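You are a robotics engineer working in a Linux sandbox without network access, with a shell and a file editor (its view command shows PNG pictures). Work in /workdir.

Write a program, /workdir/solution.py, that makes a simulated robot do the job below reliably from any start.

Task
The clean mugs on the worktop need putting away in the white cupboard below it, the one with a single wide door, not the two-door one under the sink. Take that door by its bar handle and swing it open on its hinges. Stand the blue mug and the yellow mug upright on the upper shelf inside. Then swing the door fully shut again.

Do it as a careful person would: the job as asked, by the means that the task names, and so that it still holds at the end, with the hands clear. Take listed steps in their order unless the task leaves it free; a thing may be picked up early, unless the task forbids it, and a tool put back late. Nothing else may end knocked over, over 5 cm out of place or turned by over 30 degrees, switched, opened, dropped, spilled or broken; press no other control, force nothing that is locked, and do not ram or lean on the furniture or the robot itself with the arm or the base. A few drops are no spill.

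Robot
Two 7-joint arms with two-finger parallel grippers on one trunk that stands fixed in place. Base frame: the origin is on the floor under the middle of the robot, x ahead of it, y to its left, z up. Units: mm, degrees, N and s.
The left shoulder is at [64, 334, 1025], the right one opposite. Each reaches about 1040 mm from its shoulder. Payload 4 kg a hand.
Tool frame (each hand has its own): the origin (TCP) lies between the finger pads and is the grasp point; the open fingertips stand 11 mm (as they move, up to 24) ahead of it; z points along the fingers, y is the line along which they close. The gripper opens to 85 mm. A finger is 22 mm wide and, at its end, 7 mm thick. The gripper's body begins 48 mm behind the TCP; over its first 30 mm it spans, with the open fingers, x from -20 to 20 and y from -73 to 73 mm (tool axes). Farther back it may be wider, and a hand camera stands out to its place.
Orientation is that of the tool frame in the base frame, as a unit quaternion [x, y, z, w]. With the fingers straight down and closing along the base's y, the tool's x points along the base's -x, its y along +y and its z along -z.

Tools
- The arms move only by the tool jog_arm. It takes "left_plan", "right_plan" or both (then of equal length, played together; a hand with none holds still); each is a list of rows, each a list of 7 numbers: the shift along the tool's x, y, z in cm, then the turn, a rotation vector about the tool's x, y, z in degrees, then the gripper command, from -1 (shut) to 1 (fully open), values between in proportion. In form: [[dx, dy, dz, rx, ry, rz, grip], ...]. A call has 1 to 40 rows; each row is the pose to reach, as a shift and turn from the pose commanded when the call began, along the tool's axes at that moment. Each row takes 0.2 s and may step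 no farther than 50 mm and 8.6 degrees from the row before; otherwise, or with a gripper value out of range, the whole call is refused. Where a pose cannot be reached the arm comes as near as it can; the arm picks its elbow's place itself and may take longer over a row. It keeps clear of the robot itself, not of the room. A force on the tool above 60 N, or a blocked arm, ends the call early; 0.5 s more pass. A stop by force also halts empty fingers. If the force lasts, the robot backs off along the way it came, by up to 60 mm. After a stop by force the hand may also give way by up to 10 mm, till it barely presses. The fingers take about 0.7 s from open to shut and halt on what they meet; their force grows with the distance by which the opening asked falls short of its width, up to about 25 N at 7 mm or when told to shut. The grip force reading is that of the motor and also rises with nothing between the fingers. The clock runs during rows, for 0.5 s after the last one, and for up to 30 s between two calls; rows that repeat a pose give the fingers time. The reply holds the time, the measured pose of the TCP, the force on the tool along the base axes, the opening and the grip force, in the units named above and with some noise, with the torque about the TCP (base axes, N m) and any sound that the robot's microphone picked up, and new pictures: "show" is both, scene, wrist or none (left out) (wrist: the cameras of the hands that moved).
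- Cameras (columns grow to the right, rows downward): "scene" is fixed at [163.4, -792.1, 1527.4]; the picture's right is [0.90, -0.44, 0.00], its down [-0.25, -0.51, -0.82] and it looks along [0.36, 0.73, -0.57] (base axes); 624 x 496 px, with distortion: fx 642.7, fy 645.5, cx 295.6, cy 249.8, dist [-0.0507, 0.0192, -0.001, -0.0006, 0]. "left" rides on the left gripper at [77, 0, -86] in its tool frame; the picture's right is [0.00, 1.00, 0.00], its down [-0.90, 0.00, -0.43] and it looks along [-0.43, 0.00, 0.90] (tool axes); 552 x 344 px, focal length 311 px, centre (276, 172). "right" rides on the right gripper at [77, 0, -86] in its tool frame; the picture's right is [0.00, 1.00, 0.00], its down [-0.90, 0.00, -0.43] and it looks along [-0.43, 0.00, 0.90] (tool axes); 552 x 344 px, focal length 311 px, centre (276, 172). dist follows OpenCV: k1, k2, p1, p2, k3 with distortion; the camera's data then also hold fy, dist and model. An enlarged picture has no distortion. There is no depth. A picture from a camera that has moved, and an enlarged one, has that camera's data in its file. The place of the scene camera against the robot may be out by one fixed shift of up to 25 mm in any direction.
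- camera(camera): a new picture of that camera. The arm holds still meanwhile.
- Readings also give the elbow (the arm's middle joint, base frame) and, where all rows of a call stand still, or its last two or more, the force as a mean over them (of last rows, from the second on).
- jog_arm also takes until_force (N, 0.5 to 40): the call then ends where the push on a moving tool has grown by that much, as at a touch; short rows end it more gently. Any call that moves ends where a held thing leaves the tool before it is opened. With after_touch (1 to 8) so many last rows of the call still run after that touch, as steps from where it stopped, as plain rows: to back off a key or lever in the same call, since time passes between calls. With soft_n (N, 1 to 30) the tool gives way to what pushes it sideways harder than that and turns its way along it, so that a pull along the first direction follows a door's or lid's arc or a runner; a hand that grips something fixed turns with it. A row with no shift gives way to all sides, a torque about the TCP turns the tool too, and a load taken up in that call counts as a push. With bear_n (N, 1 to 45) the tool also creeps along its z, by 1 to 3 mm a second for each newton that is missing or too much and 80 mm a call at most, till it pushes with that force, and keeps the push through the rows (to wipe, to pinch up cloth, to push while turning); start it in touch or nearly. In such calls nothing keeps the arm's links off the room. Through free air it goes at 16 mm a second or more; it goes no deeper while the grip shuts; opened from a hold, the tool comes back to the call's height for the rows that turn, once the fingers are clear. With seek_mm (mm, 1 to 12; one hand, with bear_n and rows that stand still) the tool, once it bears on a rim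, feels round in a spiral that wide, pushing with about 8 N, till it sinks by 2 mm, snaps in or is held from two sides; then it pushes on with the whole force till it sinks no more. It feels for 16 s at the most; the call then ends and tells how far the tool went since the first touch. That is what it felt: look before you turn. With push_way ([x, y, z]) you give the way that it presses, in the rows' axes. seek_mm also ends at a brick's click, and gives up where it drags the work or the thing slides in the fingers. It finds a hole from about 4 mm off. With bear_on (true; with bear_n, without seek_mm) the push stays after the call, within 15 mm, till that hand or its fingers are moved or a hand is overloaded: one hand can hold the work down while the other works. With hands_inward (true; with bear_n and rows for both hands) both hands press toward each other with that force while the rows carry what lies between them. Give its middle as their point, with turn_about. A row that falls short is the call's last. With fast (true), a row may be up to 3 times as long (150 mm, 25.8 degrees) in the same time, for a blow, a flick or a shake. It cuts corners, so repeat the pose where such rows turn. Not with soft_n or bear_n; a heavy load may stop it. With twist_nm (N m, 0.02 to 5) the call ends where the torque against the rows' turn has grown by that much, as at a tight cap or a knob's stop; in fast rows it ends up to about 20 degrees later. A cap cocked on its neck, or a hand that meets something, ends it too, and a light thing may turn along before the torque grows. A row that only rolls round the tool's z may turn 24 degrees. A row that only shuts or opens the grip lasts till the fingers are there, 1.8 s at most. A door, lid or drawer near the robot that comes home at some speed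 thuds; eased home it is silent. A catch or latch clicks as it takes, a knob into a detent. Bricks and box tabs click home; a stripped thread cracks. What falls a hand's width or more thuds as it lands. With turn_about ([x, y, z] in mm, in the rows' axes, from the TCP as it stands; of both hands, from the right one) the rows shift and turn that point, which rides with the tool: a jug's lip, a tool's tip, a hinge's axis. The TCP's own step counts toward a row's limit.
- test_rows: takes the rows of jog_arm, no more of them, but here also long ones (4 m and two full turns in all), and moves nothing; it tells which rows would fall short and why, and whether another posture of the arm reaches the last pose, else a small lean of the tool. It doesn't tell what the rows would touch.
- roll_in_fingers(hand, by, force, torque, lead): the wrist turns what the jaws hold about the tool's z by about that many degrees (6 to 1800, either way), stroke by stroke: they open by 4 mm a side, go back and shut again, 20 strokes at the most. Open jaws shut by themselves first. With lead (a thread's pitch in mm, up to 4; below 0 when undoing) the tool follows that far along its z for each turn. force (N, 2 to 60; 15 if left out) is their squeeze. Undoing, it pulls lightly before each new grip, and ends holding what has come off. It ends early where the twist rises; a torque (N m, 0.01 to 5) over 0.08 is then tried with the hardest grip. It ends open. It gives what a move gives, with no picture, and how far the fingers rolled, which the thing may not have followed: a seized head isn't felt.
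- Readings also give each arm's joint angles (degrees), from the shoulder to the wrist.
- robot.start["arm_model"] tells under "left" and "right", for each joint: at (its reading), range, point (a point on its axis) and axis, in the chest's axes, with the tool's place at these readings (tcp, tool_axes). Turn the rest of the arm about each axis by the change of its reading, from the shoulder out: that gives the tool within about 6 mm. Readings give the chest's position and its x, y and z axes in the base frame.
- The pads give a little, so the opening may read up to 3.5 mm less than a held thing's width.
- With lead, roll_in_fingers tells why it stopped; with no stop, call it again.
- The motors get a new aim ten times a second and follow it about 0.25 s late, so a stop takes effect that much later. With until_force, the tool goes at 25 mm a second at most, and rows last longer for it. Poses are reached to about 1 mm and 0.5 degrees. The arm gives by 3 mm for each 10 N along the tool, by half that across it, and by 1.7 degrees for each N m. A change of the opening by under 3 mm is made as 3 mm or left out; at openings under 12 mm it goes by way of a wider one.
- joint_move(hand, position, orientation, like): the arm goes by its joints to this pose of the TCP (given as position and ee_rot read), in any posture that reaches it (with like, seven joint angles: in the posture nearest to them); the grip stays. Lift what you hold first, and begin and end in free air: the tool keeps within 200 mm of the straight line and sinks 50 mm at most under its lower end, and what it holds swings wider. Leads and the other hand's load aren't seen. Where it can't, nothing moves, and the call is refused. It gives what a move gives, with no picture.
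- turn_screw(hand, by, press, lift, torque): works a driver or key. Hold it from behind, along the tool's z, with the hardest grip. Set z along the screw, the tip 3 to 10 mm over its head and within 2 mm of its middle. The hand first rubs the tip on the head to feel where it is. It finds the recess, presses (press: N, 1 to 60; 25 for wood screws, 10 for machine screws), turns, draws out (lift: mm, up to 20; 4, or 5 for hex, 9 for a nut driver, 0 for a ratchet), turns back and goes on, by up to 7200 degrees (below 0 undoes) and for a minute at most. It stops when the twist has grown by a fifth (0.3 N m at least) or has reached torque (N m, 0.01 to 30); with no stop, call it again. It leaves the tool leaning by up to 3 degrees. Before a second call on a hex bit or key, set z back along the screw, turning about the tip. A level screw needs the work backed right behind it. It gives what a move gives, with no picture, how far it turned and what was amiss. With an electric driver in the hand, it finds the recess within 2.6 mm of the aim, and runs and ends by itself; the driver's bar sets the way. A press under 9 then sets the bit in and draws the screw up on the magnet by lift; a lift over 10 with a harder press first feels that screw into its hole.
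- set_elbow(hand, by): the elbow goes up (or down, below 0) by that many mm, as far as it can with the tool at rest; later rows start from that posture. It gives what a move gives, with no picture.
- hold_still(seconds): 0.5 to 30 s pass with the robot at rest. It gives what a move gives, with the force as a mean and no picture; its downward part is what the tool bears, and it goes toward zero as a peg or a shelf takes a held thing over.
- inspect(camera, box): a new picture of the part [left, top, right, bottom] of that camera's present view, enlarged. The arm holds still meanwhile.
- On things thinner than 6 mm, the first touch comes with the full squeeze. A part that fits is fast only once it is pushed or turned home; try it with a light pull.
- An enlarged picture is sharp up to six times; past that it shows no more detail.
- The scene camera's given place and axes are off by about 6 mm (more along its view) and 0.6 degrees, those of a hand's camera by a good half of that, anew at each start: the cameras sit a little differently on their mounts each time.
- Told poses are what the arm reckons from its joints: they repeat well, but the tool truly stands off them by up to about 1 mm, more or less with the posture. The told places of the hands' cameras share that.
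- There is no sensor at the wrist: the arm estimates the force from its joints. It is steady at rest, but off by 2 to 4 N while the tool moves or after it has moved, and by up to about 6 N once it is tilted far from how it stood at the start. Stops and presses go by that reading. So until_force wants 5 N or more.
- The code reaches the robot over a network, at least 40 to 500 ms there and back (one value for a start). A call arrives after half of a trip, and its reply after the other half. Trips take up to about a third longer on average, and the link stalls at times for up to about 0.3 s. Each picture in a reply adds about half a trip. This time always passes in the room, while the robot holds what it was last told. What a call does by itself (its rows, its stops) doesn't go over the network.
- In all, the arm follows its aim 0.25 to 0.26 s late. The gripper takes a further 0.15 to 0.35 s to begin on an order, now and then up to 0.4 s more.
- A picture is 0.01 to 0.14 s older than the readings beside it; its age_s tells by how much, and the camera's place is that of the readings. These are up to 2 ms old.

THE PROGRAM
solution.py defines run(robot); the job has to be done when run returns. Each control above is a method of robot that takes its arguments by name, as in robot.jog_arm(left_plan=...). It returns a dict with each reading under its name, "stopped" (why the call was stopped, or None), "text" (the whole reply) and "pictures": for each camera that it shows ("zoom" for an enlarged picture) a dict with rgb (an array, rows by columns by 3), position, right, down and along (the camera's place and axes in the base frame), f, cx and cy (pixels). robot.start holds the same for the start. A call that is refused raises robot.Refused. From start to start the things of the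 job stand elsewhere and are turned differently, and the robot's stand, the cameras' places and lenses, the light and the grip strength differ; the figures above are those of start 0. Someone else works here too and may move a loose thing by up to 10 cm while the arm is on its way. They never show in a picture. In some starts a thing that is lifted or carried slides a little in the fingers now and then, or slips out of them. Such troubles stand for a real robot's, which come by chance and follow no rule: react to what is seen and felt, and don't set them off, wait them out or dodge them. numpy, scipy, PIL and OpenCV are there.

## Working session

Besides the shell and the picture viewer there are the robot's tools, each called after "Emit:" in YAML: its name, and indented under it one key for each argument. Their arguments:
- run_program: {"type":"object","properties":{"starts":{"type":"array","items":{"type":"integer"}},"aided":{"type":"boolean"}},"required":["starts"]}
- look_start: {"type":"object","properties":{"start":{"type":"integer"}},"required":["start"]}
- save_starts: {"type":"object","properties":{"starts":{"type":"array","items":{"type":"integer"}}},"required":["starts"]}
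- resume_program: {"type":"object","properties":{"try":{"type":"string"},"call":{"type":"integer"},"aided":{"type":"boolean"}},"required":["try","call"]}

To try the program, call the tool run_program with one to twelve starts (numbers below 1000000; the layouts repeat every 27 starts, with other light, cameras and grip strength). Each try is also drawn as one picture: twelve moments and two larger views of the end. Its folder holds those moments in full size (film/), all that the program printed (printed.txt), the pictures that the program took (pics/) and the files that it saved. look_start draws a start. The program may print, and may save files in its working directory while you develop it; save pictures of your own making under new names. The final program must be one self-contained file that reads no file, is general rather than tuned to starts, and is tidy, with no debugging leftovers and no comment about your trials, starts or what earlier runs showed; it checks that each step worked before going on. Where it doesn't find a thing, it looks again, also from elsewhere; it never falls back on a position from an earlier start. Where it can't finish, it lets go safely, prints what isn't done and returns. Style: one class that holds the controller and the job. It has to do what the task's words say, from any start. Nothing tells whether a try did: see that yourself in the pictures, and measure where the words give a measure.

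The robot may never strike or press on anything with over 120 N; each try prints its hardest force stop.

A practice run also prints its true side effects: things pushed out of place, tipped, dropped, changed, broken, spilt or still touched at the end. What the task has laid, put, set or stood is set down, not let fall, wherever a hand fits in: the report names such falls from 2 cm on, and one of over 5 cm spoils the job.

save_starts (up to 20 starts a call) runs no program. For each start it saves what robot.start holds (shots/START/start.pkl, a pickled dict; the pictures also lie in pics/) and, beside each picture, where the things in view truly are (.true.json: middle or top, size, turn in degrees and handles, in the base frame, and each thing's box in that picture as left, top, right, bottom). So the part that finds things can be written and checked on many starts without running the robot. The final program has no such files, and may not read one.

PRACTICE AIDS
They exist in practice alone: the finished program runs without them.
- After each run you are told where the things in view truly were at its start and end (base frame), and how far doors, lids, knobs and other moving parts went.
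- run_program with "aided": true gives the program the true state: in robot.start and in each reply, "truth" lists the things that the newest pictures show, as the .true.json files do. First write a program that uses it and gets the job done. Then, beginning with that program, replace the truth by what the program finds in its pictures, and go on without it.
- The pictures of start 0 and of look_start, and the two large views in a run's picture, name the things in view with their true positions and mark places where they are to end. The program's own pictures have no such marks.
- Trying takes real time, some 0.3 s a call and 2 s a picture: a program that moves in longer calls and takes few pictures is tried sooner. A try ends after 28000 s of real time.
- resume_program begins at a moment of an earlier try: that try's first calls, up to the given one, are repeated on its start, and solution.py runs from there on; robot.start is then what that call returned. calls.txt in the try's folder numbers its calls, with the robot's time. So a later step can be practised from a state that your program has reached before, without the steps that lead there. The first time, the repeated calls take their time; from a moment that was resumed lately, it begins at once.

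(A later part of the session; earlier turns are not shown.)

```bash
cd /workdir; cat dev/p3_job.py; cat dev/p2_truth.py; cat dev/log.py; cat dev/build.sh
```

```text
    # ---------------------------------------------------------------- the door

    def on_bar(self, style, angle):
        """The tool's pose on the bar. It starts flat under the worktop and steepens once clear."""
        share = np.clip((angle - 5.0) / 30.0, 0, 1)
        heading = style.shut_skew + (style.open_skew - style.shut_skew) * share
        hold = self.hand_pose((*self.BAR, self.BAR_GRIP), heading, 30.0 + (style.tilt - 30.0) * share)
        return self.pose(yaw=angle) @ hold

    def bar_views(self, style):
        """Two poses from which the hand's camera sees the bar, from either side."""
        return [self.pose((0, side, 0)) @ self.backed_off(self.on_bar(style, 0), 100) for side in (-55, 55)]

    def widest_door_angle(self, hand):
        """The door swings toward the robot and has to stop short of it."""
        angles = np.arange(0.0, 83.0)
        rim = [(x, y, z) for x, y in (self.BAR, (0, self.DOOR_WIDTH), (self.DOOR_THICKNESS, self.DOOR_WIDTH))
               for z in (720, 830)]
        points = self.placed(np.array([self.pose(yaw=angle) for angle in angles]), rim)
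        free = np.minimum.accumulate(self.distance_to_robot(hand, points).min(axis=1)) > 17
        return angles[free].max(initial=0.0)

    def plan_door(self):
        """Choose the hand and the way of holding the bar that open the door widest."""
        plans = []
        for hand in self.HANDS:
            styles = [SimpleNamespace(hand=hand, shut_skew=shut, open_skew=wide, tilt=tilt, bearing=bearing)
                      for shut, wide, tilt, bearing in itertools.product(
                          (0, -15, 15), (0, -15, 15), (70, 80, 88), self.BEARINGS)]
            routes = []
            for style in styles:
                views, shut = self.bar_views(style), self.on_bar(style, 0)
                routes.append([self.gate(hand, views[0]), *views, self.backed_off(shut, 80), shut])
            firsts = self.first_postures(hand, np.array(routes), [style.bearing for style in styles])
            room, postures = self.rehearse(hand, firsts, np.array(routes), 45.0)
            angles = np.linspace(0, self.widest_door_angle(hand), 25)
            for span in zip(angles, angles[1:]):
                arcs = np.array([[self.on_bar(style, angle) for angle in span] for style in styles])
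                swing, postures = self.rehearse(hand, postures, arcs, 25.0, door_angles=span)
                room = np.c_[room, swing]
                if span[1] < 50:
                    continue
                exits = np.array([[hold, *self.way_out(hand, hold, 80)] for hold in arcs[:, 1]])
                leaving, _ = self.rehearse(hand, postures, exits, 45.0, door_angles=[span[1]] * 3)
                for style, first, along in zip(styles, firsts, np.c_[room, leaving]):
                    if along.min() >= 8:
                        merit = (span[1] + 0.5 * min(along.min(), 20) + 0.1 * np.minimum(along, 30).mean()
                                 - 0.05 * (abs(style.shut_skew) + abs(style.open_skew)))
                        plans.append(SimpleNamespace(**vars(style), posture=first, angle=span[1], merit=merit))
        if not plans:
            raise self.Trouble("no arm can swing the door")
        return max(plans, key=lambda plan: plan.merit)

    def grip_bar(self, plan):
        """From just before the bar, close the fingers on it. Tells whether they hold it."""
        hold = self.on_bar(plan, self.door_angle)
        stopped = self.glide(plan.hand, [hold], 10.0, until_force=12)
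        if not stopped and abs(self.set_opening(plan.hand, 0.0) - 2 * self.BAR_RADIUS) < 4:
            return True
        self.leave_bar(plan)
        return False

    def leave_bar(self, plan):
        self.set_opening(plan.hand, 45.0)
        self.travel(plan.hand, [self.backed_off(self.tool(plan.hand), 80)], 20.0)

    def swing_door(self, plan, goal):
        """Lead the held bar along its arc, and fit the hinge to where the bar leads the hand."""
        hand = plan.hand
        aim = self.cupboard @ self.tool(hand)
        while abs(goal - self.door_angle) > 0.01:
            reach = 3.0 if self.door_angle < 2 else 12.0
            angle = self.door_angle + np.clip(goal - self.door_angle, -reach, reach)
            arc = [self.on_bar(plan, a) for a in np.linspace(self.door_angle, angle, 5)[1:]]
            stopped = self.glide(hand, arc, 4.0 if reach < 5 else 16.0, np.linalg.inv(self.cupboard) @ aim)
            if abs(self.state[hand + "_grip_width"] - 2 * self.BAR_RADIUS) > 6:
                raise self.Trouble("the bar left the fingers")
            place = self.tool(hand)[:2, 3]
            if stopped:
                self.door_angle = np.degrees(np.arctan2(place[1], place[0]) - np.arctan2(*self.BAR[::-1]))
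                raise self.Trouble(f"the door stuck: {stopped}")
            aim, self.door_angle = self.cupboard @ arc[-1], angle
            astray = place * (1 - np.hypot(*self.BAR) / np.hypot(*place))
            self.cupboard = self.cupboard @ self.pose((*astray, 0))
        return np.linalg.inv(self.cupboard) @ aim

    def open_door(self):
        plan = self.door_plan = self.plan_door()
        hand = plan.hand
        self.take_posture(hand, plan.posture)
        self.measure_cupboard(hand, self.bar_views(plan))
        self.opening[hand] = 45.0
        self.travel(hand, [self.backed_off(self.on_bar(plan, 0), 80)])
        if not self.grip_bar(plan):
            raise self.Trouble("the fingers missed the bar")
        plan.shut = self.cupboard @ self.tool(hand)
        self.swing_door(plan, plan.angle)
        self.leave_bar(plan)
        self.check_door(hand)
        self.travel(hand, [self.gate(hand, self.tool(hand))])
        plan.posture = self.joints(hand)
        self.park(hand)

    def shut_door(self):
        plan = self.door_plan
        hand = plan.hand
        self.park(self.HANDS[hand == "left"])
        self.take_posture(hand, plan.posture)
        self.opening[hand] = 45.0
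        self.travel(hand, [self.backed_off(self.on_bar(plan, self.door_angle), 80)])
        self.check_door(hand)
        if not self.grip_bar(plan):
            raise self.Trouble("the fingers missed the bar")
        aim = self.swing_door(plan, 1.5)
        self.glide(hand, [self.pose((12, 0, 0)) @ self.on_bar(plan, 0)], 3.0, aim, until_force=20)
        self.door_angle = 0.0
        self.leave_bar(plan)
        self.check_door(hand)
        view = self.bar_views(plan)[0]
        self.travel(hand, [view, self.gate(hand, view)])
        self.park(hand)

    # ---------------------------------------------------------------- the mugs

    def body_grasps(self, mug):
        """Grasps round the body, with the handle ahead of the fingertips or under the palm."""
        grasps = []
        for heading, (tilt, depth, short, (least, most), cost) in itertools.product(
                np.arange(-75.0, 76.0, 5.0), self.BODY_GRASPS):
            off = abs(self.wrapped(self.yaw_of(mug) - heading))
            if least <= off <= most:
                tight = 0.3 * max(0, 20 - (off - least if least else most - off))
                axis = self.pose(mug[:3, 3] + (0, 0, self.MUG_HEIGHT - depth), heading)
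                grasps.append(SimpleNamespace(pose=axis @ self.hand_pose((-short, 0, 0), 0, tilt), heading=heading,
                                              cost=cost + tight, opening=self.FULL_OPENING, width=(72, 83)))
        return grasps

    def rim_grasps(self, mug):
        """Pinches of the wall, on the side away from the handle."""
        grasps = []
        for heading in np.arange(-70.0, 71.0, 10.0):
            side = -np.sign(self.wrapped(self.yaw_of(mug) - heading)) or 1.0
            for tilt, depth, cost in ((45.0, 9.0, 0.0), (35.0, 3.0, 6.0)):
                axis = self.pose(mug[:3, 3] + (0, 0, self.MUG_HEIGHT - depth), heading)
                grasps.append(SimpleNamespace(pose=axis @ self.hand_pose((0, 34 * side, 0), 0, tilt),
                                              heading=heading, cost=cost, opening=36.0, width=(4, 22)))
        return grasps

    def ways_to_shelf(self, hand, mug, heading):
        """Routes of the mug to places on the shelf, each with its cost."""
        yaw, outside, depth = self.yaw_of(mug), -140.0, 125.0
        for lift, y, facing, slant in itertools.product(
                (30.0, 125.0), (170.0, 245.0, 320.0, 395.0, 470.0), (-30.0, -10.0, 10.0, 30.0), (0, 1)):
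            turned = yaw + facing - heading
            entry = y - 0.6 * np.tan(np.radians(facing)) * (depth - outside)
            level = mug[2, 3] + lift
            drawn = (self.pose((outside, entry, level), turned) if slant
                     else self.pose((outside, mug[1, 3], level), yaw))
            route = [self.raised(mug, lift), drawn, self.pose((outside, entry, level - 30), turned),
                     self.pose((outside, entry, self.shelf + 45), turned),
                     self.pose((depth, y, self.shelf + 40), turned), self.pose((depth, y, self.shelf), turned)]
            if not self.stowed and y == 320.0:
                continue                # the first mug leaves the middle free for the second
            yield route, 0.05 * lift + 0.03 * abs(facing)

    def ways_to_turn(self, hand, mug, heading):
        """Routes that set the mug back on the worktop with its handle turned away from the arm."""
        shoulder = self.placed(np.linalg.inv(self.cupboard), self.shoulders[hand][None])[0]
        places = [mug[:2, 3]] + [(45.0, y) for y in (70.0, 130.0, 190.0, 250.0)]
        for (x, y), facing in itertools.product(places, np.arange(-70.0, 71.0, 10.0)):
            turned = self.yaw_of(mug) + facing - heading
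            away = np.degrees(np.arctan2(y - shoulder[1], x - shoulder[0])) * 0.7
            goal = self.pose((x, y, self.WORKTOP), turned)
            yield ([self.raised(mug, 18), self.raised(goal, 18), goal],
                   0.4 * max(30, abs(self.wrapped(turned - away))) + 0.01 * np.hypot(*(mug[:2, 3] - (x, y))))

    def way_out(self, hand, tool, distance=110):
        """The poses by which the open hand withdraws and rises clear of the furniture."""
        route = [self.backed_off(tool, distance)]
        if tool[2, 3] < self.BAR_ENDS[0]:
            route.append(self.pose((-150 - route[0][0, 3], 0, 0)) @ route[0])
        return route + [self.gate(hand, route[-1])]

    def plan_picks(self, hand, colour, grasps):
        """The best few ways for this hand to come at the mug."""
        picks = [SimpleNamespace(hand=hand, colour=colour, grasp=grasp, bearing=bearing)
                 for grasp in grasps for bearing in self.BEARINGS]
        standoffs = [self.backed_off(pick.grasp.pose, 110) for pick in picks]
        routes = np.array([[self.gate(hand, pose), pose, pick.grasp.pose] for pose, pick in zip(standoffs, picks)])
        firsts = self.first_postures(hand, routes, [pick.bearing for pick in picks])
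        room, lasts = self.rehearse(hand, firsts, routes, grasps[0].opening, but=colour)
        for pick, first, last, least in zip(picks, firsts, lasts, room.min(axis=1)):
            pick.posture, pick.at_mug, pick.room = first, last, least
            pick.grip = np.linalg.inv(pick.grasp.pose) @ self.mugs[colour]
            pick.cost = pick.grasp.cost + 0.05 * abs(pick.grasp.heading) + 0.02 * abs(pick.bearing[0])
        picks = [pick for pick in picks if pick.room >= 5]
        return sorted(picks, key=lambda pick: pick.cost - min(pick.room, 20))[:12]

    def plan_transfer(self, colour, grasps, ways):
        """The best hand, grasp and route for a mug, or None."""
        mug, best = self.mugs[colour], None
        for hand in self.HANDS if grasps else ():
            plans = [SimpleNamespace(**{**vars(pick), "route": route, "cost": pick.cost + cost})
                     for pick in self.plan_picks(hand, colour, grasps)
                     for route, cost in ways(hand, mug, pick.grasp.heading)]
            plans.sort(key=lambda plan: plan.cost - min(plan.room, 20))
            while plans and (best is None or min(plans[0].room, 20) - plans[0].cost > best.merit + 1):
                batch, plans = plans[:120], plans[120:]
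                grips = np.array([plan.grip for plan in batch])
                carries = np.array([[mug, *plan.route] for plan in batch]) @ np.linalg.inv(grips)[:, None]
                carrying, ends = self.rehearse(hand, np.array([plan.at_mug for plan in batch]), carries,
                                               grasps[0].opening, but=colour, grips=grips)
                exits = np.array([[tool, *self.way_out(hand, tool)] for tool in carries[:, -1]])
                leaving, _ = self.rehearse(hand, ends, exits, grasps[0].opening, but=colour)
                for plan, least in zip(batch, np.c_[carrying, leaving].min(axis=1)):
                    plan.room = min(plan.room, least)
                    plan.merit = min(plan.room, 20) - plan.cost
                    if plan.room >= 5 and (best is None or plan.merit > best.merit):
                        best = plan
        return best

    def pick_up(self, plan):
        """Approach the mug, looking again on the way, and grip it. Tells whether it is held."""
        hand, colour = plan.hand, plan.colour
        planned = self.mugs[colour]
        self.take_posture(hand, plan.posture)
        self.opening[hand] = plan.grasp.opening
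        grasp = plan.grasp.pose
        for distance, pace in ((110, 30.0), (60, 15.0), (0, 8.0)):
            stopped = self.glide(hand, [self.backed_off(grasp, distance)], pace,
                                 **({} if distance > 100 else {"until_force": 10}))
            seen = None if stopped else self.see_mug(hand, colour, self.mugs[colour])
            if seen is not None:
                self.mugs[colour] = seen
            if (seen is None or np.linalg.norm(seen[:3, 3] - planned[:3, 3]) > 15
                    or abs(self.wrapped(self.yaw_of(seen) - self.yaw_of(planned))) > 15):
                break
            grasp = self.pose(seen[:3, 3] - planned[:3, 3]) @ plan.grasp.pose
        else:
            if plan.grasp.width[0] < self.set_opening(hand, 0.0) < plan.grasp.width[1]:
                plan.grip = np.linalg.inv(self.tool(hand)) @ seen
                self.holding = plan
                return True
            self.set_opening(hand, plan.grasp.opening)
        back = self.backed_off(self.tool(hand), 110 - distance)
        self.travel(hand, [back, self.gate(hand, back)], 25.0)
        return False

    def still_held(self, plan):
        """Look at the mug in the hand, and note how it sits there now."""
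        if self.state[plan.hand + "_grip_width"] < plan.grasp.width[0]:
            return False
        grip = self.see_grip(plan)
        if grip is not None:
            plan.grip = grip
        return True

    def carry(self, plan):
        """Take the held mug along its route and set it down. Tells whether it got there."""
        hand = plan.hand
        for waypoint in plan.route[:-1]:
            stopped = self.glide(hand, [waypoint @ np.linalg.inv(plan.grip)], 25.0)
            if not self.still_held(plan):
                return False
            if stopped:
                raise self.Trouble(f"the {plan.colour} mug met something: {stopped}")
        return self.set_down(plan, plan.route[-1])

    def set_down(self, plan, goal):
        """Lower the held mug, upright, until the surface bears it."""
        hand = plan.hand
        for _ in range(5):
            touched = self.glide(hand, [self.raised(goal, -10) @ np.linalg.inv(plan.grip)], 5.0, until_force=8)
            if not self.still_held(plan):
                return False
            mug = self.tool(hand) @ plan.grip
            if self.lean_of(mug) > 4:
                self.glide(hand, [self.raised(goal, 15) @ np.linalg.inv(plan.grip)], 8.0)
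            elif touched and abs(mug[2, 3] - goal[2, 3]) < 7:
                return True
        raise self.Trouble(f"the {plan.colour} mug would not stand")

    def let_go(self, plan):
        """Open the fingers, withdraw, and see whether the mug stands where it was set."""
        hand, colour = plan.hand, plan.colour
        expected = self.tool(hand) @ plan.grip
        self.set_opening(hand, plan.grasp.opening)
        self.holding = None
        route = self.way_out(hand, self.tool(hand))
        self.travel(hand, route[:1], 12.0)
        surface = self.shelf if expected[2, 3] < self.UNDERSIDE else self.WORKTOP
        seen = self.see_mug(hand, colour, self.pose((*expected[:2, 3], surface), self.yaw_of(expected)))
        self.mugs.pop(colour)
        if seen is not None:
            self.mugs[colour] = seen
            if surface == self.shelf:
                self.stowed.add(colour)
        self.travel(hand, route[1:])

    def next_plan(self, colours):
        """A mug that can go straight to the shelf; failing that, one to be turned first."""
        for grasps, ways in ((self.body_grasps, self.ways_to_shelf), (self.body_grasps, self.ways_to_turn),
                             (self.rim_grasps, self.ways_to_turn)):
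            plans = [self.plan_transfer(colour, grasps(self.mugs[colour]), ways) for colour in colours]
            if any(plans):
                return max(filter(None, plans), key=lambda plan: plan.merit)
        raise self.Trouble("no arm can take the " + " or the ".join(colours) + " mug")

    def stow_mugs(self):
        hand = self.HANDS[self.door_plan.hand == "left"]
        self.measure_shelf(hand)
        for _ in range(10):
            waiting = [colour for colour in self.COLOURS if colour not in self.stowed]
            if not waiting:
                return
            self.find_mugs(hand, waiting)
            self.park(hand)
            plan = self.next_plan(waiting)
            hand = plan.hand
            if self.pick_up(plan):
                self.carry(plan)
                self.let_go(plan)
        raise self.Trouble("too many attempts")

    def run(self):
        self.find_cupboard()
        for hand in self.HANDS:
            self.park(hand)
        self.open_door()
        self.stow_mugs()
        self.shut_door()
        self.park(self.door_plan.hand)


def run(robot):
    MugStower(robot).run()
    def _truth(self, name):
        return [t for t in self.state['truth'] if t['name']==name]
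    def _mugs(self):
        out=[]
        for t in self._truth('mug'):
            out.append((np.linalg.inv(self.cupboard)@self.pose(t['centre'],t['yaw'])@self.pose((-19,0,-47.3)),t['tilt']))
        return out
    def find_cupboard(self):
        t=self._truth('laundry counter cupboard door')[0]; d=np.array(t['handles'][0])-t['pivot']
        self.cupboard=self.pose((*t['pivot'][:2],0),np.degrees(np.arctan2(d[1],d[0]))-93.88)
        for c,(m,_) in zip(self.COLOURS,self._mugs()): self.mugs[c]=m
    def measure_cupboard(self,hand,views):
        for v in views:
            self.travel(hand,[v]); self.state={**self.state,**self.robot.camera(camera=hand)}
    def check_door(self,hand): self.state={**self.state,**self.robot.camera(camera=hand)}
    def _view(self,hand,views):
        bs=[b for v in views for b in self.BEARINGS]; views=np.repeat(views,6,axis=0)
        routes=np.array([[self.gate(hand, v),v] for v in views]); firsts=self.first_postures(hand,routes,bs)
        room,_=self.rehearse(hand,firsts,routes,85.)
        k=np.argmax(np.minimum(room[:,0],25)-0.01*np.arange(len(views)))
        self.take_posture(hand,firsts[k]); self.opening[hand]=85.; self.travel(hand,[views[k]]); self.state={**self.state,**self.robot.camera(camera=hand)}
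    def measure_shelf(self,hand):
        self._view(hand,np.array([self.hand_pose((-150,y,z),h,25) for z in (760,850) for y in (330,400) for h in (0,15,-15,30,-30)]))
        self.shelf=520.; self.travel(hand,[self.gate(hand, self.tool(hand))])
    def find_mugs(self,hand,colours):
        self._view(hand,np.array([self.hand_pose((x,y,1190),h,40) for x in (-110,-70) for y in (170,220) for h in (0,15,-15,30,-30)]))
        ms=[m for m,_ in self._mugs() if m[2,3]>880]
        for c in colours: self.mugs[c]=min(ms,key=lambda m:np.linalg.norm(m[:3,3]-self.mugs[c][:3,3])) if c in self.mugs else ms[-1]
    def see_mug(self,hand,colour,guess):
        self.state={**self.state,**self.robot.camera(camera=hand)}
        m,t=min(self._mugs(),key=lambda m:np.linalg.norm(m[0][:3,3]-guess[:3,3]))
        return m if t<5 else None
    def see_grip(self,plan):
        self.state={**self.state,**self.robot.camera(camera=plan.hand)}; guess=self.tool(plan.hand)@plan.grip
        m,t=min(self._mugs(),key=lambda m:np.linalg.norm(m[0][:3,3]-guess[:3,3]))
        print('   in hand: shift',(m[:3,3]-guess[:3,3]).round(1),'yaw %.0f'%self.wrapped(self.yaw_of(m)-self.yaw_of(guess)),'tilt',t,'w',self.state[plan.hand+'_grip_width'])
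        return None



import pickle as _pk, time as _tm
import builtins as _b
_T=open('trace.txt','w')
def print(*a):
    _b.print(*a,file=_T,flush=True)
    if not str(a[0]).startswith(('  ','>','<')): _b.print(*a)
np.set_printoptions(precision=1,suppress=True,linewidth=200)
class _Proxy:
    def __init__(s,robot): s._r=robot; s.start=robot.start; s.Refused=robot.Refused; s.n=0; s.log=[('start',{},robot.start)]
    def __getattr__(s,name):
        f=getattr(s._r,name)
        def call(**kw):
            s.n+=1
            try: r=f(**kw)
            except s.Refused as e: print('REFUSED',s.n,name,e); raise
            s.log.append((name,kw,r))
            h=kw.get('hand') or ('left' if 'left_plan' in kw else 'right' if 'right_plan' in kw else None)
            if h and name!='test_rows':
                extra=[l for l in r['text'].split('\n') if not l.startswith(('left_','right_','time','chest','left joints','right joints'))]
                print('  ',s.n,name[:3],h[0],'t',r['time'],'p',r[h+'_position'],'F',r[h+'_ft_force'],'w',r[h+'_grip_width'],'q',[round(v) for v in r[h+'_joint angles']],' | '.join(extra)[:160])
            return r
        return call
def _trace(name):
    f=getattr(MugStower,name,None)
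    if f is None: return
    def g(self,*a,**k):
        t=_tm.process_time(); print('>',name,*[x for x in a if isinstance(x,(str,list)) and len(str(x))<40]); r=f(self,*a,**k)
        if isinstance(r,SimpleNamespace):
            d={k:(np.round(v,1) if isinstance(v,(float,np.ndarray)) else v) for k,v in vars(r).items() if k not in('route','grip','grasp','pick')}
            if hasattr(r,'grasp'): d.update(heading=r.grasp.heading,opening=r.grasp.opening,gcost=round(r.grasp.cost,1),goal=r.route[-1][:3,3].round(),lift=r.route[0][2,3])
            print('<',name,' '.join(f'{k}={v}' for k,v in d.items()),'cpu %.1f'%(_tm.process_time()-t))
        elif isinstance(r,np.ndarray) and r.shape==(4,4): print('<',name,r[:3,3],'yaw %.1f lean %.1f'%(self.yaw_of(r),self.lean_of(r)))
        elif r is not None: print('<',name,r)
        return r
    setattr(MugStower,name,g)
for _n in 'find_cupboard measure_cupboard plan_door open_door shut_door check_door measure_shelf find_mugs next_plan pick_up carry set_down let_go see_mug withdraw'.split(): _trace(_n)
def run(robot):
    p=_Proxy(robot)
    try: MugStower(p).run()
    finally: _pk.dump(p.log,open('log.pkl','wb'))
cd /workdir; cat dev/p1_head.py dev/p2_see.py dev/p3_job.py > dev/sol.py; cat dev/sol.py dev/log.py > solution.py
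```

```bash
cd /workdir; for f in data t1 t5 t6 t11 offplan; do echo "== $f"; cat dev/$f.py; done; ls runs; ls runs/008* | head -30
```

```text
== data
import pickle,glob,os,re,sys,numpy as np,cv2
sys.path.insert(0,'/workdir/dev')
from geo import load,truth
from scipy.spatial.transform import Rotation as Ro
np.set_printoptions(precision=1,suppress=True,linewidth=200)
def P(p=(0,0,0),yaw=0):
    m=np.eye(4); m[:3,:3]=Ro.from_euler('z',yaw,degrees=True).as_matrix(); m[:3,3]=p; return m
def frame(tr):
    t=[t for t in tr if t['name']=='laundry counter cupboard door'][0]; d=np.array(t['handles'][0])-t['pivot']
    return P((*t['pivot'][:2],0),round((np.degrees(np.arctan2(d[1],d[0]))-93.88)/15)*15)
def mugs(tr,C): return [(np.linalg.inv(C)@P(t['centre'],t['yaw'])@P((-19,0,-47.3)),t['tilt']) for t in tr if t['name']=='mug']
def shots(run):
    "yields (call no, hand, picture, state, truth)"
    L=pickle.load(open(f'/workdir/runs/{run}/log.pkl','rb')); st=L[0][2]
    for n,(name,kw,r) in enumerate(L):
        if 'left_position' in r: st=r
        if name=='camera': yield n,kw['camera'],r['pictures'][kw['camera']],st,r.get('truth')
def start(run): return pickle.load(open(f'/workdir/runs/{run}/log.pkl','rb'))[0][2]
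RUNS=['007_start1']+[f'008_start{s}' for s in (0,2,3,4,5,8,13,15)]
def sheet(ims,n,out='/workdir/dev/m.png'):
    H=max(i.shape[0] for i in ims);W=max(i.shape[1] for i in ims)
    L=[np.pad(i,((0,H-i.shape[0]),(0,W-i.shape[1]),(0,0))) for i in ims]
    while len(L)%n:L.append(np.zeros_like(L[0]))
    cv2.imwrite(out,np.vstack([np.hstack(L[i:i+n]) for i in range(0,len(L),n)])[:,:,::-1])
== t1
from data import *
import time; from sol import MugStower as M
def mk(st):
    class R: start=st
    return M(R)
def err(F,C):
    E=np.linalg.inv(C)@F; return np.r_[(E@(-38,560,0,1))[:2]-(-38,560),M.yaw_of(E)]
if __name__=='__main__':
  for s in map(int,sys.argv[1:]):
    st=load(s); m=mk(st); t=time.time()
    vs=[m.view_of(h,st['pictures'][h]) for h in m.HANDS]; t1=time.time()
    F,sc=m.see_cupboard(vs)
    print(s,*m.shifts.values(),'err',err(F,frame(truth(s))),'score %.0f'%sc,'%.1f %.1f'%(t1-t,time.time()-t1))
== t5
from t1 import *
def labelled(run):
    "purpose of each camera call, from the trace"
    out={};cur=None;n=0
    for l in open(f'/workdir/runs/{run}/trace.txt'):
        w=l.split()
        if w[0].isdigit(): n=int(w[0]); out[n+1]=cur
        elif w[0]=='>' :
            cur=w[1:]
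            if w[1] in('see_mug','check_door'): out[n+1]=cur
            if w[1] in ('carry','set_down'): cur=['held',col]
            if w[1]=='see_mug': col=w[3]
    return out
def each(kinds):
    for run in RUNS:
        st=start(run); m=mk(st); C=frame(st['truth']); lab=labelled(run)
        [m.view_of(h,st['pictures'][h]) for h in m.HANDS]; m.cupboard=C
        for n,h,p,s,tr in shots(run):
            if lab.get(n) and lab[n][0] in kinds:
                m.state=s; yield run,n,lab[n],m,h,m.view_of(h,p),tr
def rgb(v): return np.nan_to_num(np.exp(v.light)-8,nan=255).clip(0,255).astype(np.uint8)
if __name__=='__main__':
    for run,n,lab,m,h,v,tr in each(('check_door','measure_shelf')):
        if lab[0]=='measure_shelf': print(run,'shelf',m.see_shelf(v)); continue
        a=[t for t in tr if t['name']=='laundry counter cupboard door'][0]['now']
        if a>5: m.door_angle=a+4; r=m.see_door_angle(v); print(run,'door',a,r and round(r,1),end='; ')
        else: D=m.see_shut_door([v]); print('shut',D is not None and err(D,np.eye(4)))
== t6
from t5 import *
import time
if 's' in sys.argv[1]: print([(m.see_shelf(v),round(m.parts)) for run,n,lab,m,h,v,tr in each(('measure_shelf',))])
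bad=[];R={}
if 'm' in sys.argv[1]:
  for run,n,lab,m,h,v,tr in each(('find_mugs','see_mug')):
    ms=mugs(tr,m.cupboard)
    for col in (m.COLOURS if lab[0]=='find_mugs' else [lab[2]]):
        tool=m.tool(h); z=910 if tool[2,3]>900 else 520
        near=min(np.linalg.norm(q[:3,3]+(0,0,70)-tool[:3,3]) for q,_ in ms)
        if lab[0]=='see_mug' and near<90: continue
        if lab[0]=='find_mugs' and "'%s'"%col not in ' '.join(lab): continue
        t=time.time(); g=m.see_mug(v,col,z); t=time.time()-t
        kind='survey' if lab[0]=='find_mugs' else 'shelf' if z<900 else 'near' if near<90 else 'far'
        if g is None: e=np.full(3,np.nan)
        else:
            q=min(ms,key=lambda q:np.linalg.norm(q[0][:3,3]-g[:3,3]))[0]; e=np.r_[g[:2,3]-q[:2,3],m.wrapped(m.yaw_of(g)-m.yaw_of(q))]
        R.setdefault(kind,[]).append(np.r_[e,m.overlap*100,m.rim,t*10])
        if not (abs(e)<(6,6,8)).all() or m.overlap<.4:
            print(run,n,col,kind,e,"%.2f %.0f"%(m.overlap,m.rim)); im=rgb(v)
            if g is not None: cv2.drawContours(im,cv2.findContours(m.mug_outline(v,g),cv2.RETR_LIST,cv2.CHAIN_APPROX_NONE)[0],-1,(255,0,0),1)
            bad.append(im)
  for k,r in R.items(): print(k,len(r),np.nanmean(r,0),np.nanstd(r,0),np.nanmin(r,0),np.nanmax(r,0))
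  if bad: sheet(bad[:9],3)
== t11
from t5 import *
import time
R={'held':[],'near':[]}; bad=[]; last=None
for run,n,lab,m,h,v,tr in each(('held','see_mug')):
    tool=m.tool(h); q,t=min(mugs(tr,m.cupboard),key=lambda q:np.linalg.norm(q[0][:3,3]+(0,0,70)-tool[:3,3]))
    hd=np.degrees(np.arctan2(tool[1,2],tool[0,2])); d=np.linalg.norm(q[:3,3]+(0,0,70)-tool[:3,3])
    if lab[0]=='see_mug':
        if d<50: grip=np.linalg.inv(tool)@q
        if not 50<d<90: continue
        ex=m.pose((5,-4,0))@q; col=lab[2]; kind='near'
    else:
        if m.state[h+'_grip_width']<70: continue
        ex=tool@grip; col=lab[1]; kind='held'
    t0=time.time(); g=m.see_mouth(v,col,ex,hd,kind=='held'); t0=time.time()-t0
    if g is None: e=np.full(4,np.nan)
    else:
        e=np.r_[m.placed(g,[(19,0,47.3)])[0]-m.placed(q,[(19,0,47.3)])[0],m.lean_of(g)-t]
    R[kind].append(np.r_[e,m.parts,t0*10])
    if not (abs(e)<(5,5,5,4)).all():
        print(run,n,col,kind,e,t,np.array(m.parts)); im=rgb(v)
        if g is not None:
            for c in (m.circle(38.3,95),m.circle(*m.MUG_BOTTOM)): cv2.polylines(im,[m.projected(v,g,c).round().astype(np.int32)],True,(255,0,0),1)
        bad.append(im)
for k,r in R.items(): print(k,len(r),np.nanmean(r,0),np.nanstd(r,0),np.nanmin(r,0),np.nanmax(r,0))
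if bad: sheet(bad[:9],3)
== offplan
import sys,time; sys.path.insert(0,'/workdir/dev')
from geo import load,truth
import numpy as np
from sol_truth import MugStower
np.set_printoptions(precision=0,suppress=True,linewidth=200)
for s in map(int,sys.argv[1:]):
    class R: start=load(s)
    R.start['truth']=truth(s)
    m=MugStower(R); m.state=dict(R.start); m.find_cupboard()
    for h in m.HANDS: m.state[h+'_joint angles']=m.PARKED
    t=time.time(); p=m.plan_door(); m.door_angle=p.angle; m.shelf=520.
    print(s,m.cupboard[:2,3],'door',p.hand,'%.0f/%.0f'%(p.angle,m.widest_door_angle(p.hand)),p.shut_skew,p.open_skew,p.tilt,p.bearing,p.posture,'merit %.0f'%p.merit,'%.1fs'%(time.time()-t))
    for i in range(5):
        w=[c for c in m.COLOURS if c not in m.stowed]
        if not w: break
        t=time.time()
        try: p=m.next_plan(w)
        except m.Trouble as e: print('   FAIL',e); break
        g=m.mugs[p.colour]
        print('    ',p.colour,g[:2,3],'yaw %.0f'%m.yaw_of(g),p.hand,'open',p.grasp.opening,'head',p.grasp.heading,'gcost %.0f'%p.grasp.cost,'room %.0f'%p.room,'lift',p.route[0][2,3].round(),'to',p.route[-1][:3,3],'%.0f'%m.yaw_of(p.route[-1]),'%.1fs'%(time.time()-t))
        m.mugs[p.colour]=p.route[-1]
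        if p.route[-1][2,3]<600: m.stowed.add(p.colour)
003_start0
004_start0
005_start0
005_start2
006_start0
006_start1
007_start0
007_start1
008_start0
008_start13
008_start15
008_start2
008_start3
008_start4
008_start5
008_start8
runs/008_start0:
calls.txt
film
film.png
log.pkl
pics
printed.txt
solution.py
trace.txt

runs/008_start13:
calls.txt
film
film.png
log.pkl
pics
printed.txt
solution.py
trace.txt

runs/008_start15:
calls.txt
film
film.png
log.pkl
pics
printed.txt
solution.py
trace.txt
```

View /workdir/start0/pics/000_scene.png

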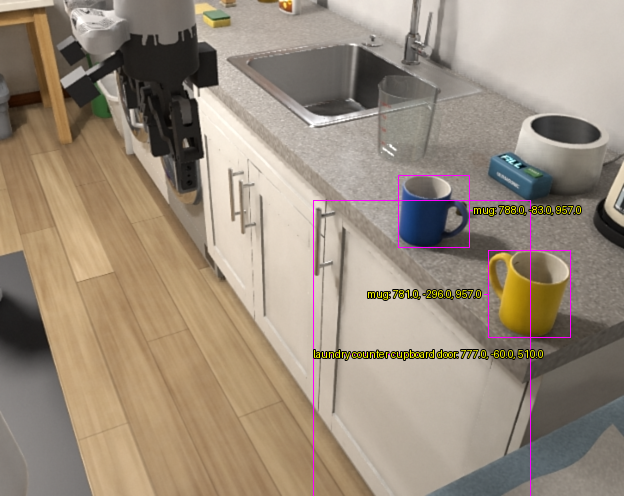

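```bash
cd /workdir; cut -c1-230 runs/008_start8/trace.txt | head -150
```

```text
> find_cupboard
   1 joi l t 8.0 p [293.4, 391.3, 1246.7] F [1.6, 0.7, -1.0] w 85.1 q [-14, -12, 1, 80, 0, 105, 0] 
   2 joi r t 16.4 p [293.8, -391.2, 1247.0] F [-2.0, 0.6, 0.9] w 85.1 q [-13, -12, 2, 80, 0, 105, -1] 
> open_door
> plan_door
< plan_door hand=left shut_skew=15 open_skew=-15 tilt=80 bearing=(30, -40) posture=[  61.2   29.3   20.1   82.  -123.5  -50.6   88.5] angle=69.1 merit=77.8 cpu 5.6
   3 joi l t 30.8 p [646.8, 24.4, 1130.2] F [0.8, 2.7, -3.2] w 85.1 q [62, 29, 21, 82, -124, -50, 89] 
> measure_cupboard left
   4 jog l t 33.2 p [645.3, 25.2, 845.0] F [0.1, 2.1, -3.3] w 85.1 q [70, 59, 35, 97, -101, -27, 37] 
   6 jog l t 35.3 p [646.4, 134.5, 844.7] F [-1.2, 2.3, -3.1] w 85.1 q [61, 54, 32, 113, -62, -29, 3] 
   8 jog l t 37.5 p [663.1, 84.3, 834.8] F [-0.1, 2.3, -4.0] w 45.2 q [65, 58, 36, 104, -79, -24, 16] 
   9 jog l t 41.5 p [730.4, 102.6, 795.3] F [-0.7, 3.0, -3.7] w 45.2 q [57, 66, 36, 94, -75, -20, 15] 
   10 jog l t 43.4 p [730.2, 101.7, 795.2] F [0.3, 1.7, -3.3] w 11.6 q [57, 66, 36, 94, -75, -20, 14] 
   11 jog l t 45.8 p [702.2, 99.3, 795.3] F [2.8, 0.1, -3.0] w 11.6 q [61, 65, 36, 96, -83, -23, 18] 
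   12 jog l t 48.2 p [585.4, 72.4, 795.0] F [0.3, -1.8, -0.9] w 11.6 q [58, 51, 20, 104, -109, -26, 47] 
   13 jog l t 50.6 p [480.4, 21.9, 793.4] F [4.5, -3.6, -2.2] w 11.6 q [46, 42, -4, 103, -132, -34, 71] 
   14 jog l t 53.7 p [387.2, -47.6, 793.4] F [2.5, -0.3, -1.1] w 13.2 q [45, 43, -16, 98, -147, -42, 73] 
   15 jog l t 56.1 p [309.7, -135.7, 793.4] F [3.2, -0.6, -0.9] w 13.2 q [60, 48, -14, 86, -153, -52, 56] 
   16 jog l t 58.5 p [252.7, -237.7, 793.5] F [1.9, 0.7, 0.1] w 13.2 q [68, 59, -18, 62, -153, -69, 41] 
   17 jog l t 60.1 p [232.0, -294.3, 793.5] F [3.7, 0.5, -0.3] w 13.2 q [72, 68, -21, 42, -152, -81, 36] 
   18 jog l t 62.5 p [232.2, -295.2, 793.0] F [-0.6, -0.5, -0.9] w 44.9 q [72, 68, -22, 41, -153, -81, 38] 
   19 jog l t 64.3 p [223.0, -306.1, 872.3] F [-0.7, -0.3, -0.7] w 44.9 q [74, 66, -23, 30, -152, -94, 40] 
> check_door left
   21 jog l t 67.2 p [200.2, -179.2, 1129.7] F [0.9, -0.6, -0.8] w 44.9 q [71, 40, -25, 37, -156, -113, 42] 
   22 joi l t 79.1 p [294.3, 391.1, 1246.8] F [0.1, -0.1, -1.9] w 44.9 q [-15, -12, 0, 80, 0, 105, 0] 
> measure_shelf right
   23 joi r t 87.1 p [618.0, -129.1, 1129.7] F [-4.1, 1.2, 1.3] w 85.1 q [45, 11, 11, 113, -83, -30, 64] 
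   24 jog r t 89.9 p [617.6, -128.9, 759.6] F [-1.6, -0.7, 2.5] w 85.1 q [33, 65, -4, 122, -34, -73, -1] 
   26 jog r t 94.0 p [617.1, -129.7, 1129.7] F [-2.2, 0.0, 1.2] w 85.1 q [39, 11, 4, 113, -84, -31, 66] 
> find_mugs right ['blue', 'yellow']
   27 joi r t 99.7 p [658.9, -289.4, 1230.0] F [-2.6, 0.6, 0.0] w 85.1 q [6, 7, 0, 86, 8, 37, -10] 
   28 jog r t 101.7 p [657.8, -288.9, 1190.2] F [-1.6, 0.7, 0.8] w 85.1 q [7, 7, 0, 92, 10, 32, -13] 
   30 joi r t 106.8 p [293.9, -391.6, 1247.0] F [-1.4, -1.3, 0.9] w 85.1 q [-14, -12, 1, 80, 0, 105, 0] 
> next_plan ['blue', 'yellow']
< next_plan hand=left colour=blue bearing=(0, -40) posture=[  41.6   34.9   -7.4   71.2 -118.7  -30.   111.6] at_mug=[  42.6   55.3    1.6   60.9 -107.9  -18.9   96.4] room=30.7 cost=3.4 merit=16.6 heading=-20.0 opening=85.0 gcost
> pick_up
   31 joi l t 118.4 p [689.6, -149.6, 1130.0] F [1.0, 2.0, -2.7] w 44.9 q [40, 35, -10, 71, -117, -31, 111] 
   32 jog l t 120.2 p [688.7, -149.1, 1025.1] F [0.8, 1.0, -3.9] w 84.8 q [50, 40, 7, 81, -97, -18, 80] 
> see_mug left blue
< see_mug [ 12.3 276.8 909.7] yaw -50.0 lean 0.0
   34 jog l t 123.4 p [731.1, -163.4, 1001.1] F [1.4, 3.7, -3.2] w 84.8 q [46, 47, 5, 73, -99, -18, 84] 
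> see_mug left blue
< see_mug [ 12.3 276.8 909.7] yaw -50.0 lean 0.0
   36 jog l t 127.1 p [778.6, -181.8, 971.1] F [1.4, 2.8, -1.0] w 84.8 q [41, 55, -2, 61, -105, -20, 96] 
> see_mug left blue
< see_mug [ 13.3 276.8 909.7] yaw -50.0 lean 0.0
   38 jog l t 129.6 p [778.3, -181.8, 971.6] F [0.8, 1.4, -2.2] w 77.5 q [41, 55, -2, 61, -105, -20, 95] 
< pick_up True
> carry
   39 jog l t 131.0 p [777.4, -181.6, 1000.3] F [2.5, 2.2, -7.0] w 77.5 q [39, 54, -6, 59, -108, -24, 102] 
   in hand: shift [-0.   0.8  1.3] yaw -0 tilt 0 w 77.5
   41 jog l t 133.6 p [625.1, -182.2, 1002.4] F [2.0, 3.2, -5.4] w 77.5 q [59, 40, 9, 87, -90, -24, 67] 
   in hand: shift [0.2 0.3 0.2] yaw -0 tilt 0 w 77.5
   43 jog l t 136.8 p [624.1, 27.1, 970.8] F [1.0, 3.0, -5.3] w 77.5 q [13, 31, -19, 118, -9, -28, 16] 
   in hand: shift [1.1 2.5 0.8] yaw -0 tilt 0 w 77.5
   45 jog l t 140.8 p [627.0, 28.8, 627.5] F [1.6, 2.8, -5.3] w 77.5 q [15, 83, -14, 106, 4, -67, 16] 
   in hand: shift [-1.   1.3  1.1] yaw -0 tilt 0 w 77.5
   47 jog l t 144.5 p [889.4, -63.7, 620.2] F [1.4, 3.5, -6.0] w 77.2 q [18, 96, -18, 37, 13, -11, 10] 
   in hand: shift [ 0.3 -0.2  0.4] yaw 2 tilt 1 w 77.2
> set_down
   49 jog l t 148.2 p [891.6, -62.8, 581.3] F [3.0, 2.6, -3.6] w 77.2 q [18, 104, -23, 28, 19, -10, 9] stopped in row 10 (left hand): the force on the tool changed by as much as was asked; the commanded pose now lies on the row's 
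   in hand: shift [-0.7  0.8  0.2] yaw 2 tilt 0 w 77.2
< set_down True
< carry True
> let_go
   51 jog l t 150.2 p [890.9, -62.9, 581.4] F [3.2, 2.8, -2.8] w 85.1 q [18, 103, -22, 28, 18, -9, 9] 
   52 jog l t 153.8 p [808.2, -16.9, 635.1] F [2.1, 1.0, -3.9] w 85.1 q [14, 85, -15, 70, 8, -32, 13] 
> see_mug left blue
< see_mug [125.4 396.3 519.7] yaw -58.0 lean 0.0
   54 jog l t 159.6 p [618.5, -15.4, 1129.6] F [2.2, 2.4, -3.9] w 85.1 q [45, 15, 15, 103, -37, 3, 34] 
> find_mugs left ['yellow']
   55 joi l t 164.5 p [640.6, -218.5, 1229.5] F [1.2, 2.0, -1.9] w 85.1 q [48, 39, 0, 36, 17, 58, -21] 
   56 jog l t 165.9 p [659.0, -239.2, 1190.8] F [2.9, 2.2, -2.7] w 85.1 q [49, 43, 0, 36, 18, 53, -23] 
   58 joi l t 170.3 p [293.1, 390.9, 1246.4] F [0.8, -0.1, -0.7] w 85.1 q [-14, -12, 0, 80, 0, 105, 0] 
> next_plan ['yellow']
< next_plan hand=right colour=yellow bearing=(0, 40) posture=[-21.   42.7   2.   48.3 -46.8  65.   68.5] at_mug=[-15.6  55.4  -0.1  49.8 -50.2  50.3  75.5] room=21.0 cost=11.6 merit=8.4 heading=35.0 opening=85.0 gcost=8.0 goal=[12
> pick_up
   59 joi r t 176.4 p [811.4, -416.1, 1130.4] F [-2.3, -0.2, 1.6] w 85.1 q [-22, 43, -1, 48, -44, 64, 68] 
   60 jog r t 177.9 p [811.2, -416.1, 1053.6] F [-2.3, 0.6, 0.6] w 85.1 q [-23, 44, -2, 59, -49, 55, 78] 
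> see_mug right yellow
< see_mug [113.5  92.9 909.7] yaw -142.0 lean 0.0
   62 jog r t 181.2 p [842.5, -393.7, 1020.7] F [-2.7, -2.1, 0.2] w 85.1 q [-20, 49, -2, 56, -49, 52, 77] 
> see_mug right yellow
< see_mug [113.5  92.9 909.7] yaw -142.0 lean 0.0
   64 jog r t 184.8 p [880.3, -367.6, 982.6] F [-2.5, -0.8, 1.6] w 85.1 q [-16, 55, -2, 50, -48, 50, 75] 
> see_mug right yellow
< see_mug [113.5  92.9 909.7] yaw -142.0 lean 0.0
   66 jog r t 187.4 p [880.3, -367.9, 982.9] F [-1.1, -0.9, 1.7] w 77.9 q [-16, 55, -2, 50, -48, 49, 75] 
< pick_up True
> carry
   67 jog r t 188.6 p [880.6, -367.6, 1011.6] F [-2.2, -0.7, -0.2] w 77.9 q [-16, 54, -1, 47, -47, 53, 71] 
   in hand: shift [-0.1  0.7  1.3] yaw -0 tilt 0 w 77.9
   69 jog r t 192.9 p [625.5, -186.7, 1012.3] F [-2.7, 0.4, -0.9] w 77.9 q [78, 35, 73, 113, -47, 12, 9] 
   in hand: shift [ 13.8  -5.3 -30.4] yaw -6 tilt 7 w 77.9
   71 jog r t 194.6 p [626.5, -186.3, 984.1] F [-2.9, -0.5, -1.8] w 77.9 q [73, 35, 64, 115, -49, 5, 10] 
   in hand: shift [ 13.7  -4.7 -31.2] yaw -6 tilt 7 w 77.9
   73 jog r t 198.8 p [626.8, -184.9, 637.4] F [-2.9, 0.3, -1.9] w 77.9 q [39, 73, 13, 111, -34, -45, -18] 
   in hand: shift [  9.3  -1.6 -37.5] yaw -3 tilt 1 w 77.9
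   75 jog r t 202.2 p [891.8, -215.2, 632.0] F [-2.4, 1.0, -0.2] w 77.9 q [29, 87, 34, 58, -42, -2, -7] 
   in hand: shift [  9.9  -1.3 -37.1] yaw -4 tilt 1 w 77.9
> set_down
   77 jog r t 204.3 p [892.5, -215.0, 630.5] F [-3.6, 2.2, -0.2] w 77.9 q [29, 87, 34, 58, -42, -2, -7] stopped in row 4 (right hand): the force on the tool changed by as much as was asked; the commanded pose now lies on the row's
   in hand: shift [  7.4  -1.8 -37.6] yaw -4 tilt 0 w 77.9
   79 jog r t 206.1 p [891.5, -214.9, 630.7] F [-3.8, 0.6, 0.5] w 77.9 q [29, 87, 34, 57, -42, -1, -7] stopped in row 3 (right hand): the force on the tool changed by as much as was asked; the commanded pose now lies on the row's 
   in hand: shift [  8.   -1.7 -37.8] yaw -4 tilt 0 w 77.9
   81 jog r t 207.9 p [891.6, -214.9, 630.8] F [-3.5, 1.1, 0.6] w 77.9 q [29, 87, 34, 57, -42, -1, -7] stopped in row 3 (right hand): the force on the tool changed by as much as was asked; the commanded pose now lies on the row's 
   in hand: shift [  8.1  -1.7 -37.9] yaw -4 tilt 0 w 77.9
   83 jog r t 209.7 p [892.0, -214.6, 630.7] F [-2.3, 0.3, 0.7] w 77.9 q [29, 87, 35, 57, -42, -1, -7] stopped in row 3 (right hand): the force on the tool changed by as much as was asked; the commanded pose now lies on the row's 
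   in hand: shift [  8.5  -2.  -37.8] yaw -4 tilt 0 w 77.9
   85 jog r t 211.7 p [892.4, -214.5, 630.5] F [-3.7, -0.6, -1.4] w 77.9 q [29, 87, 34, 58, -42, -2, -7] stopped in row 3 (right hand): the force on the tool changed by as much as was asked; the commanded pose now lies on the row'
   in hand: shift [  8.5  -0.9 -37.6] yaw -3 tilt 0 w 77.9
```

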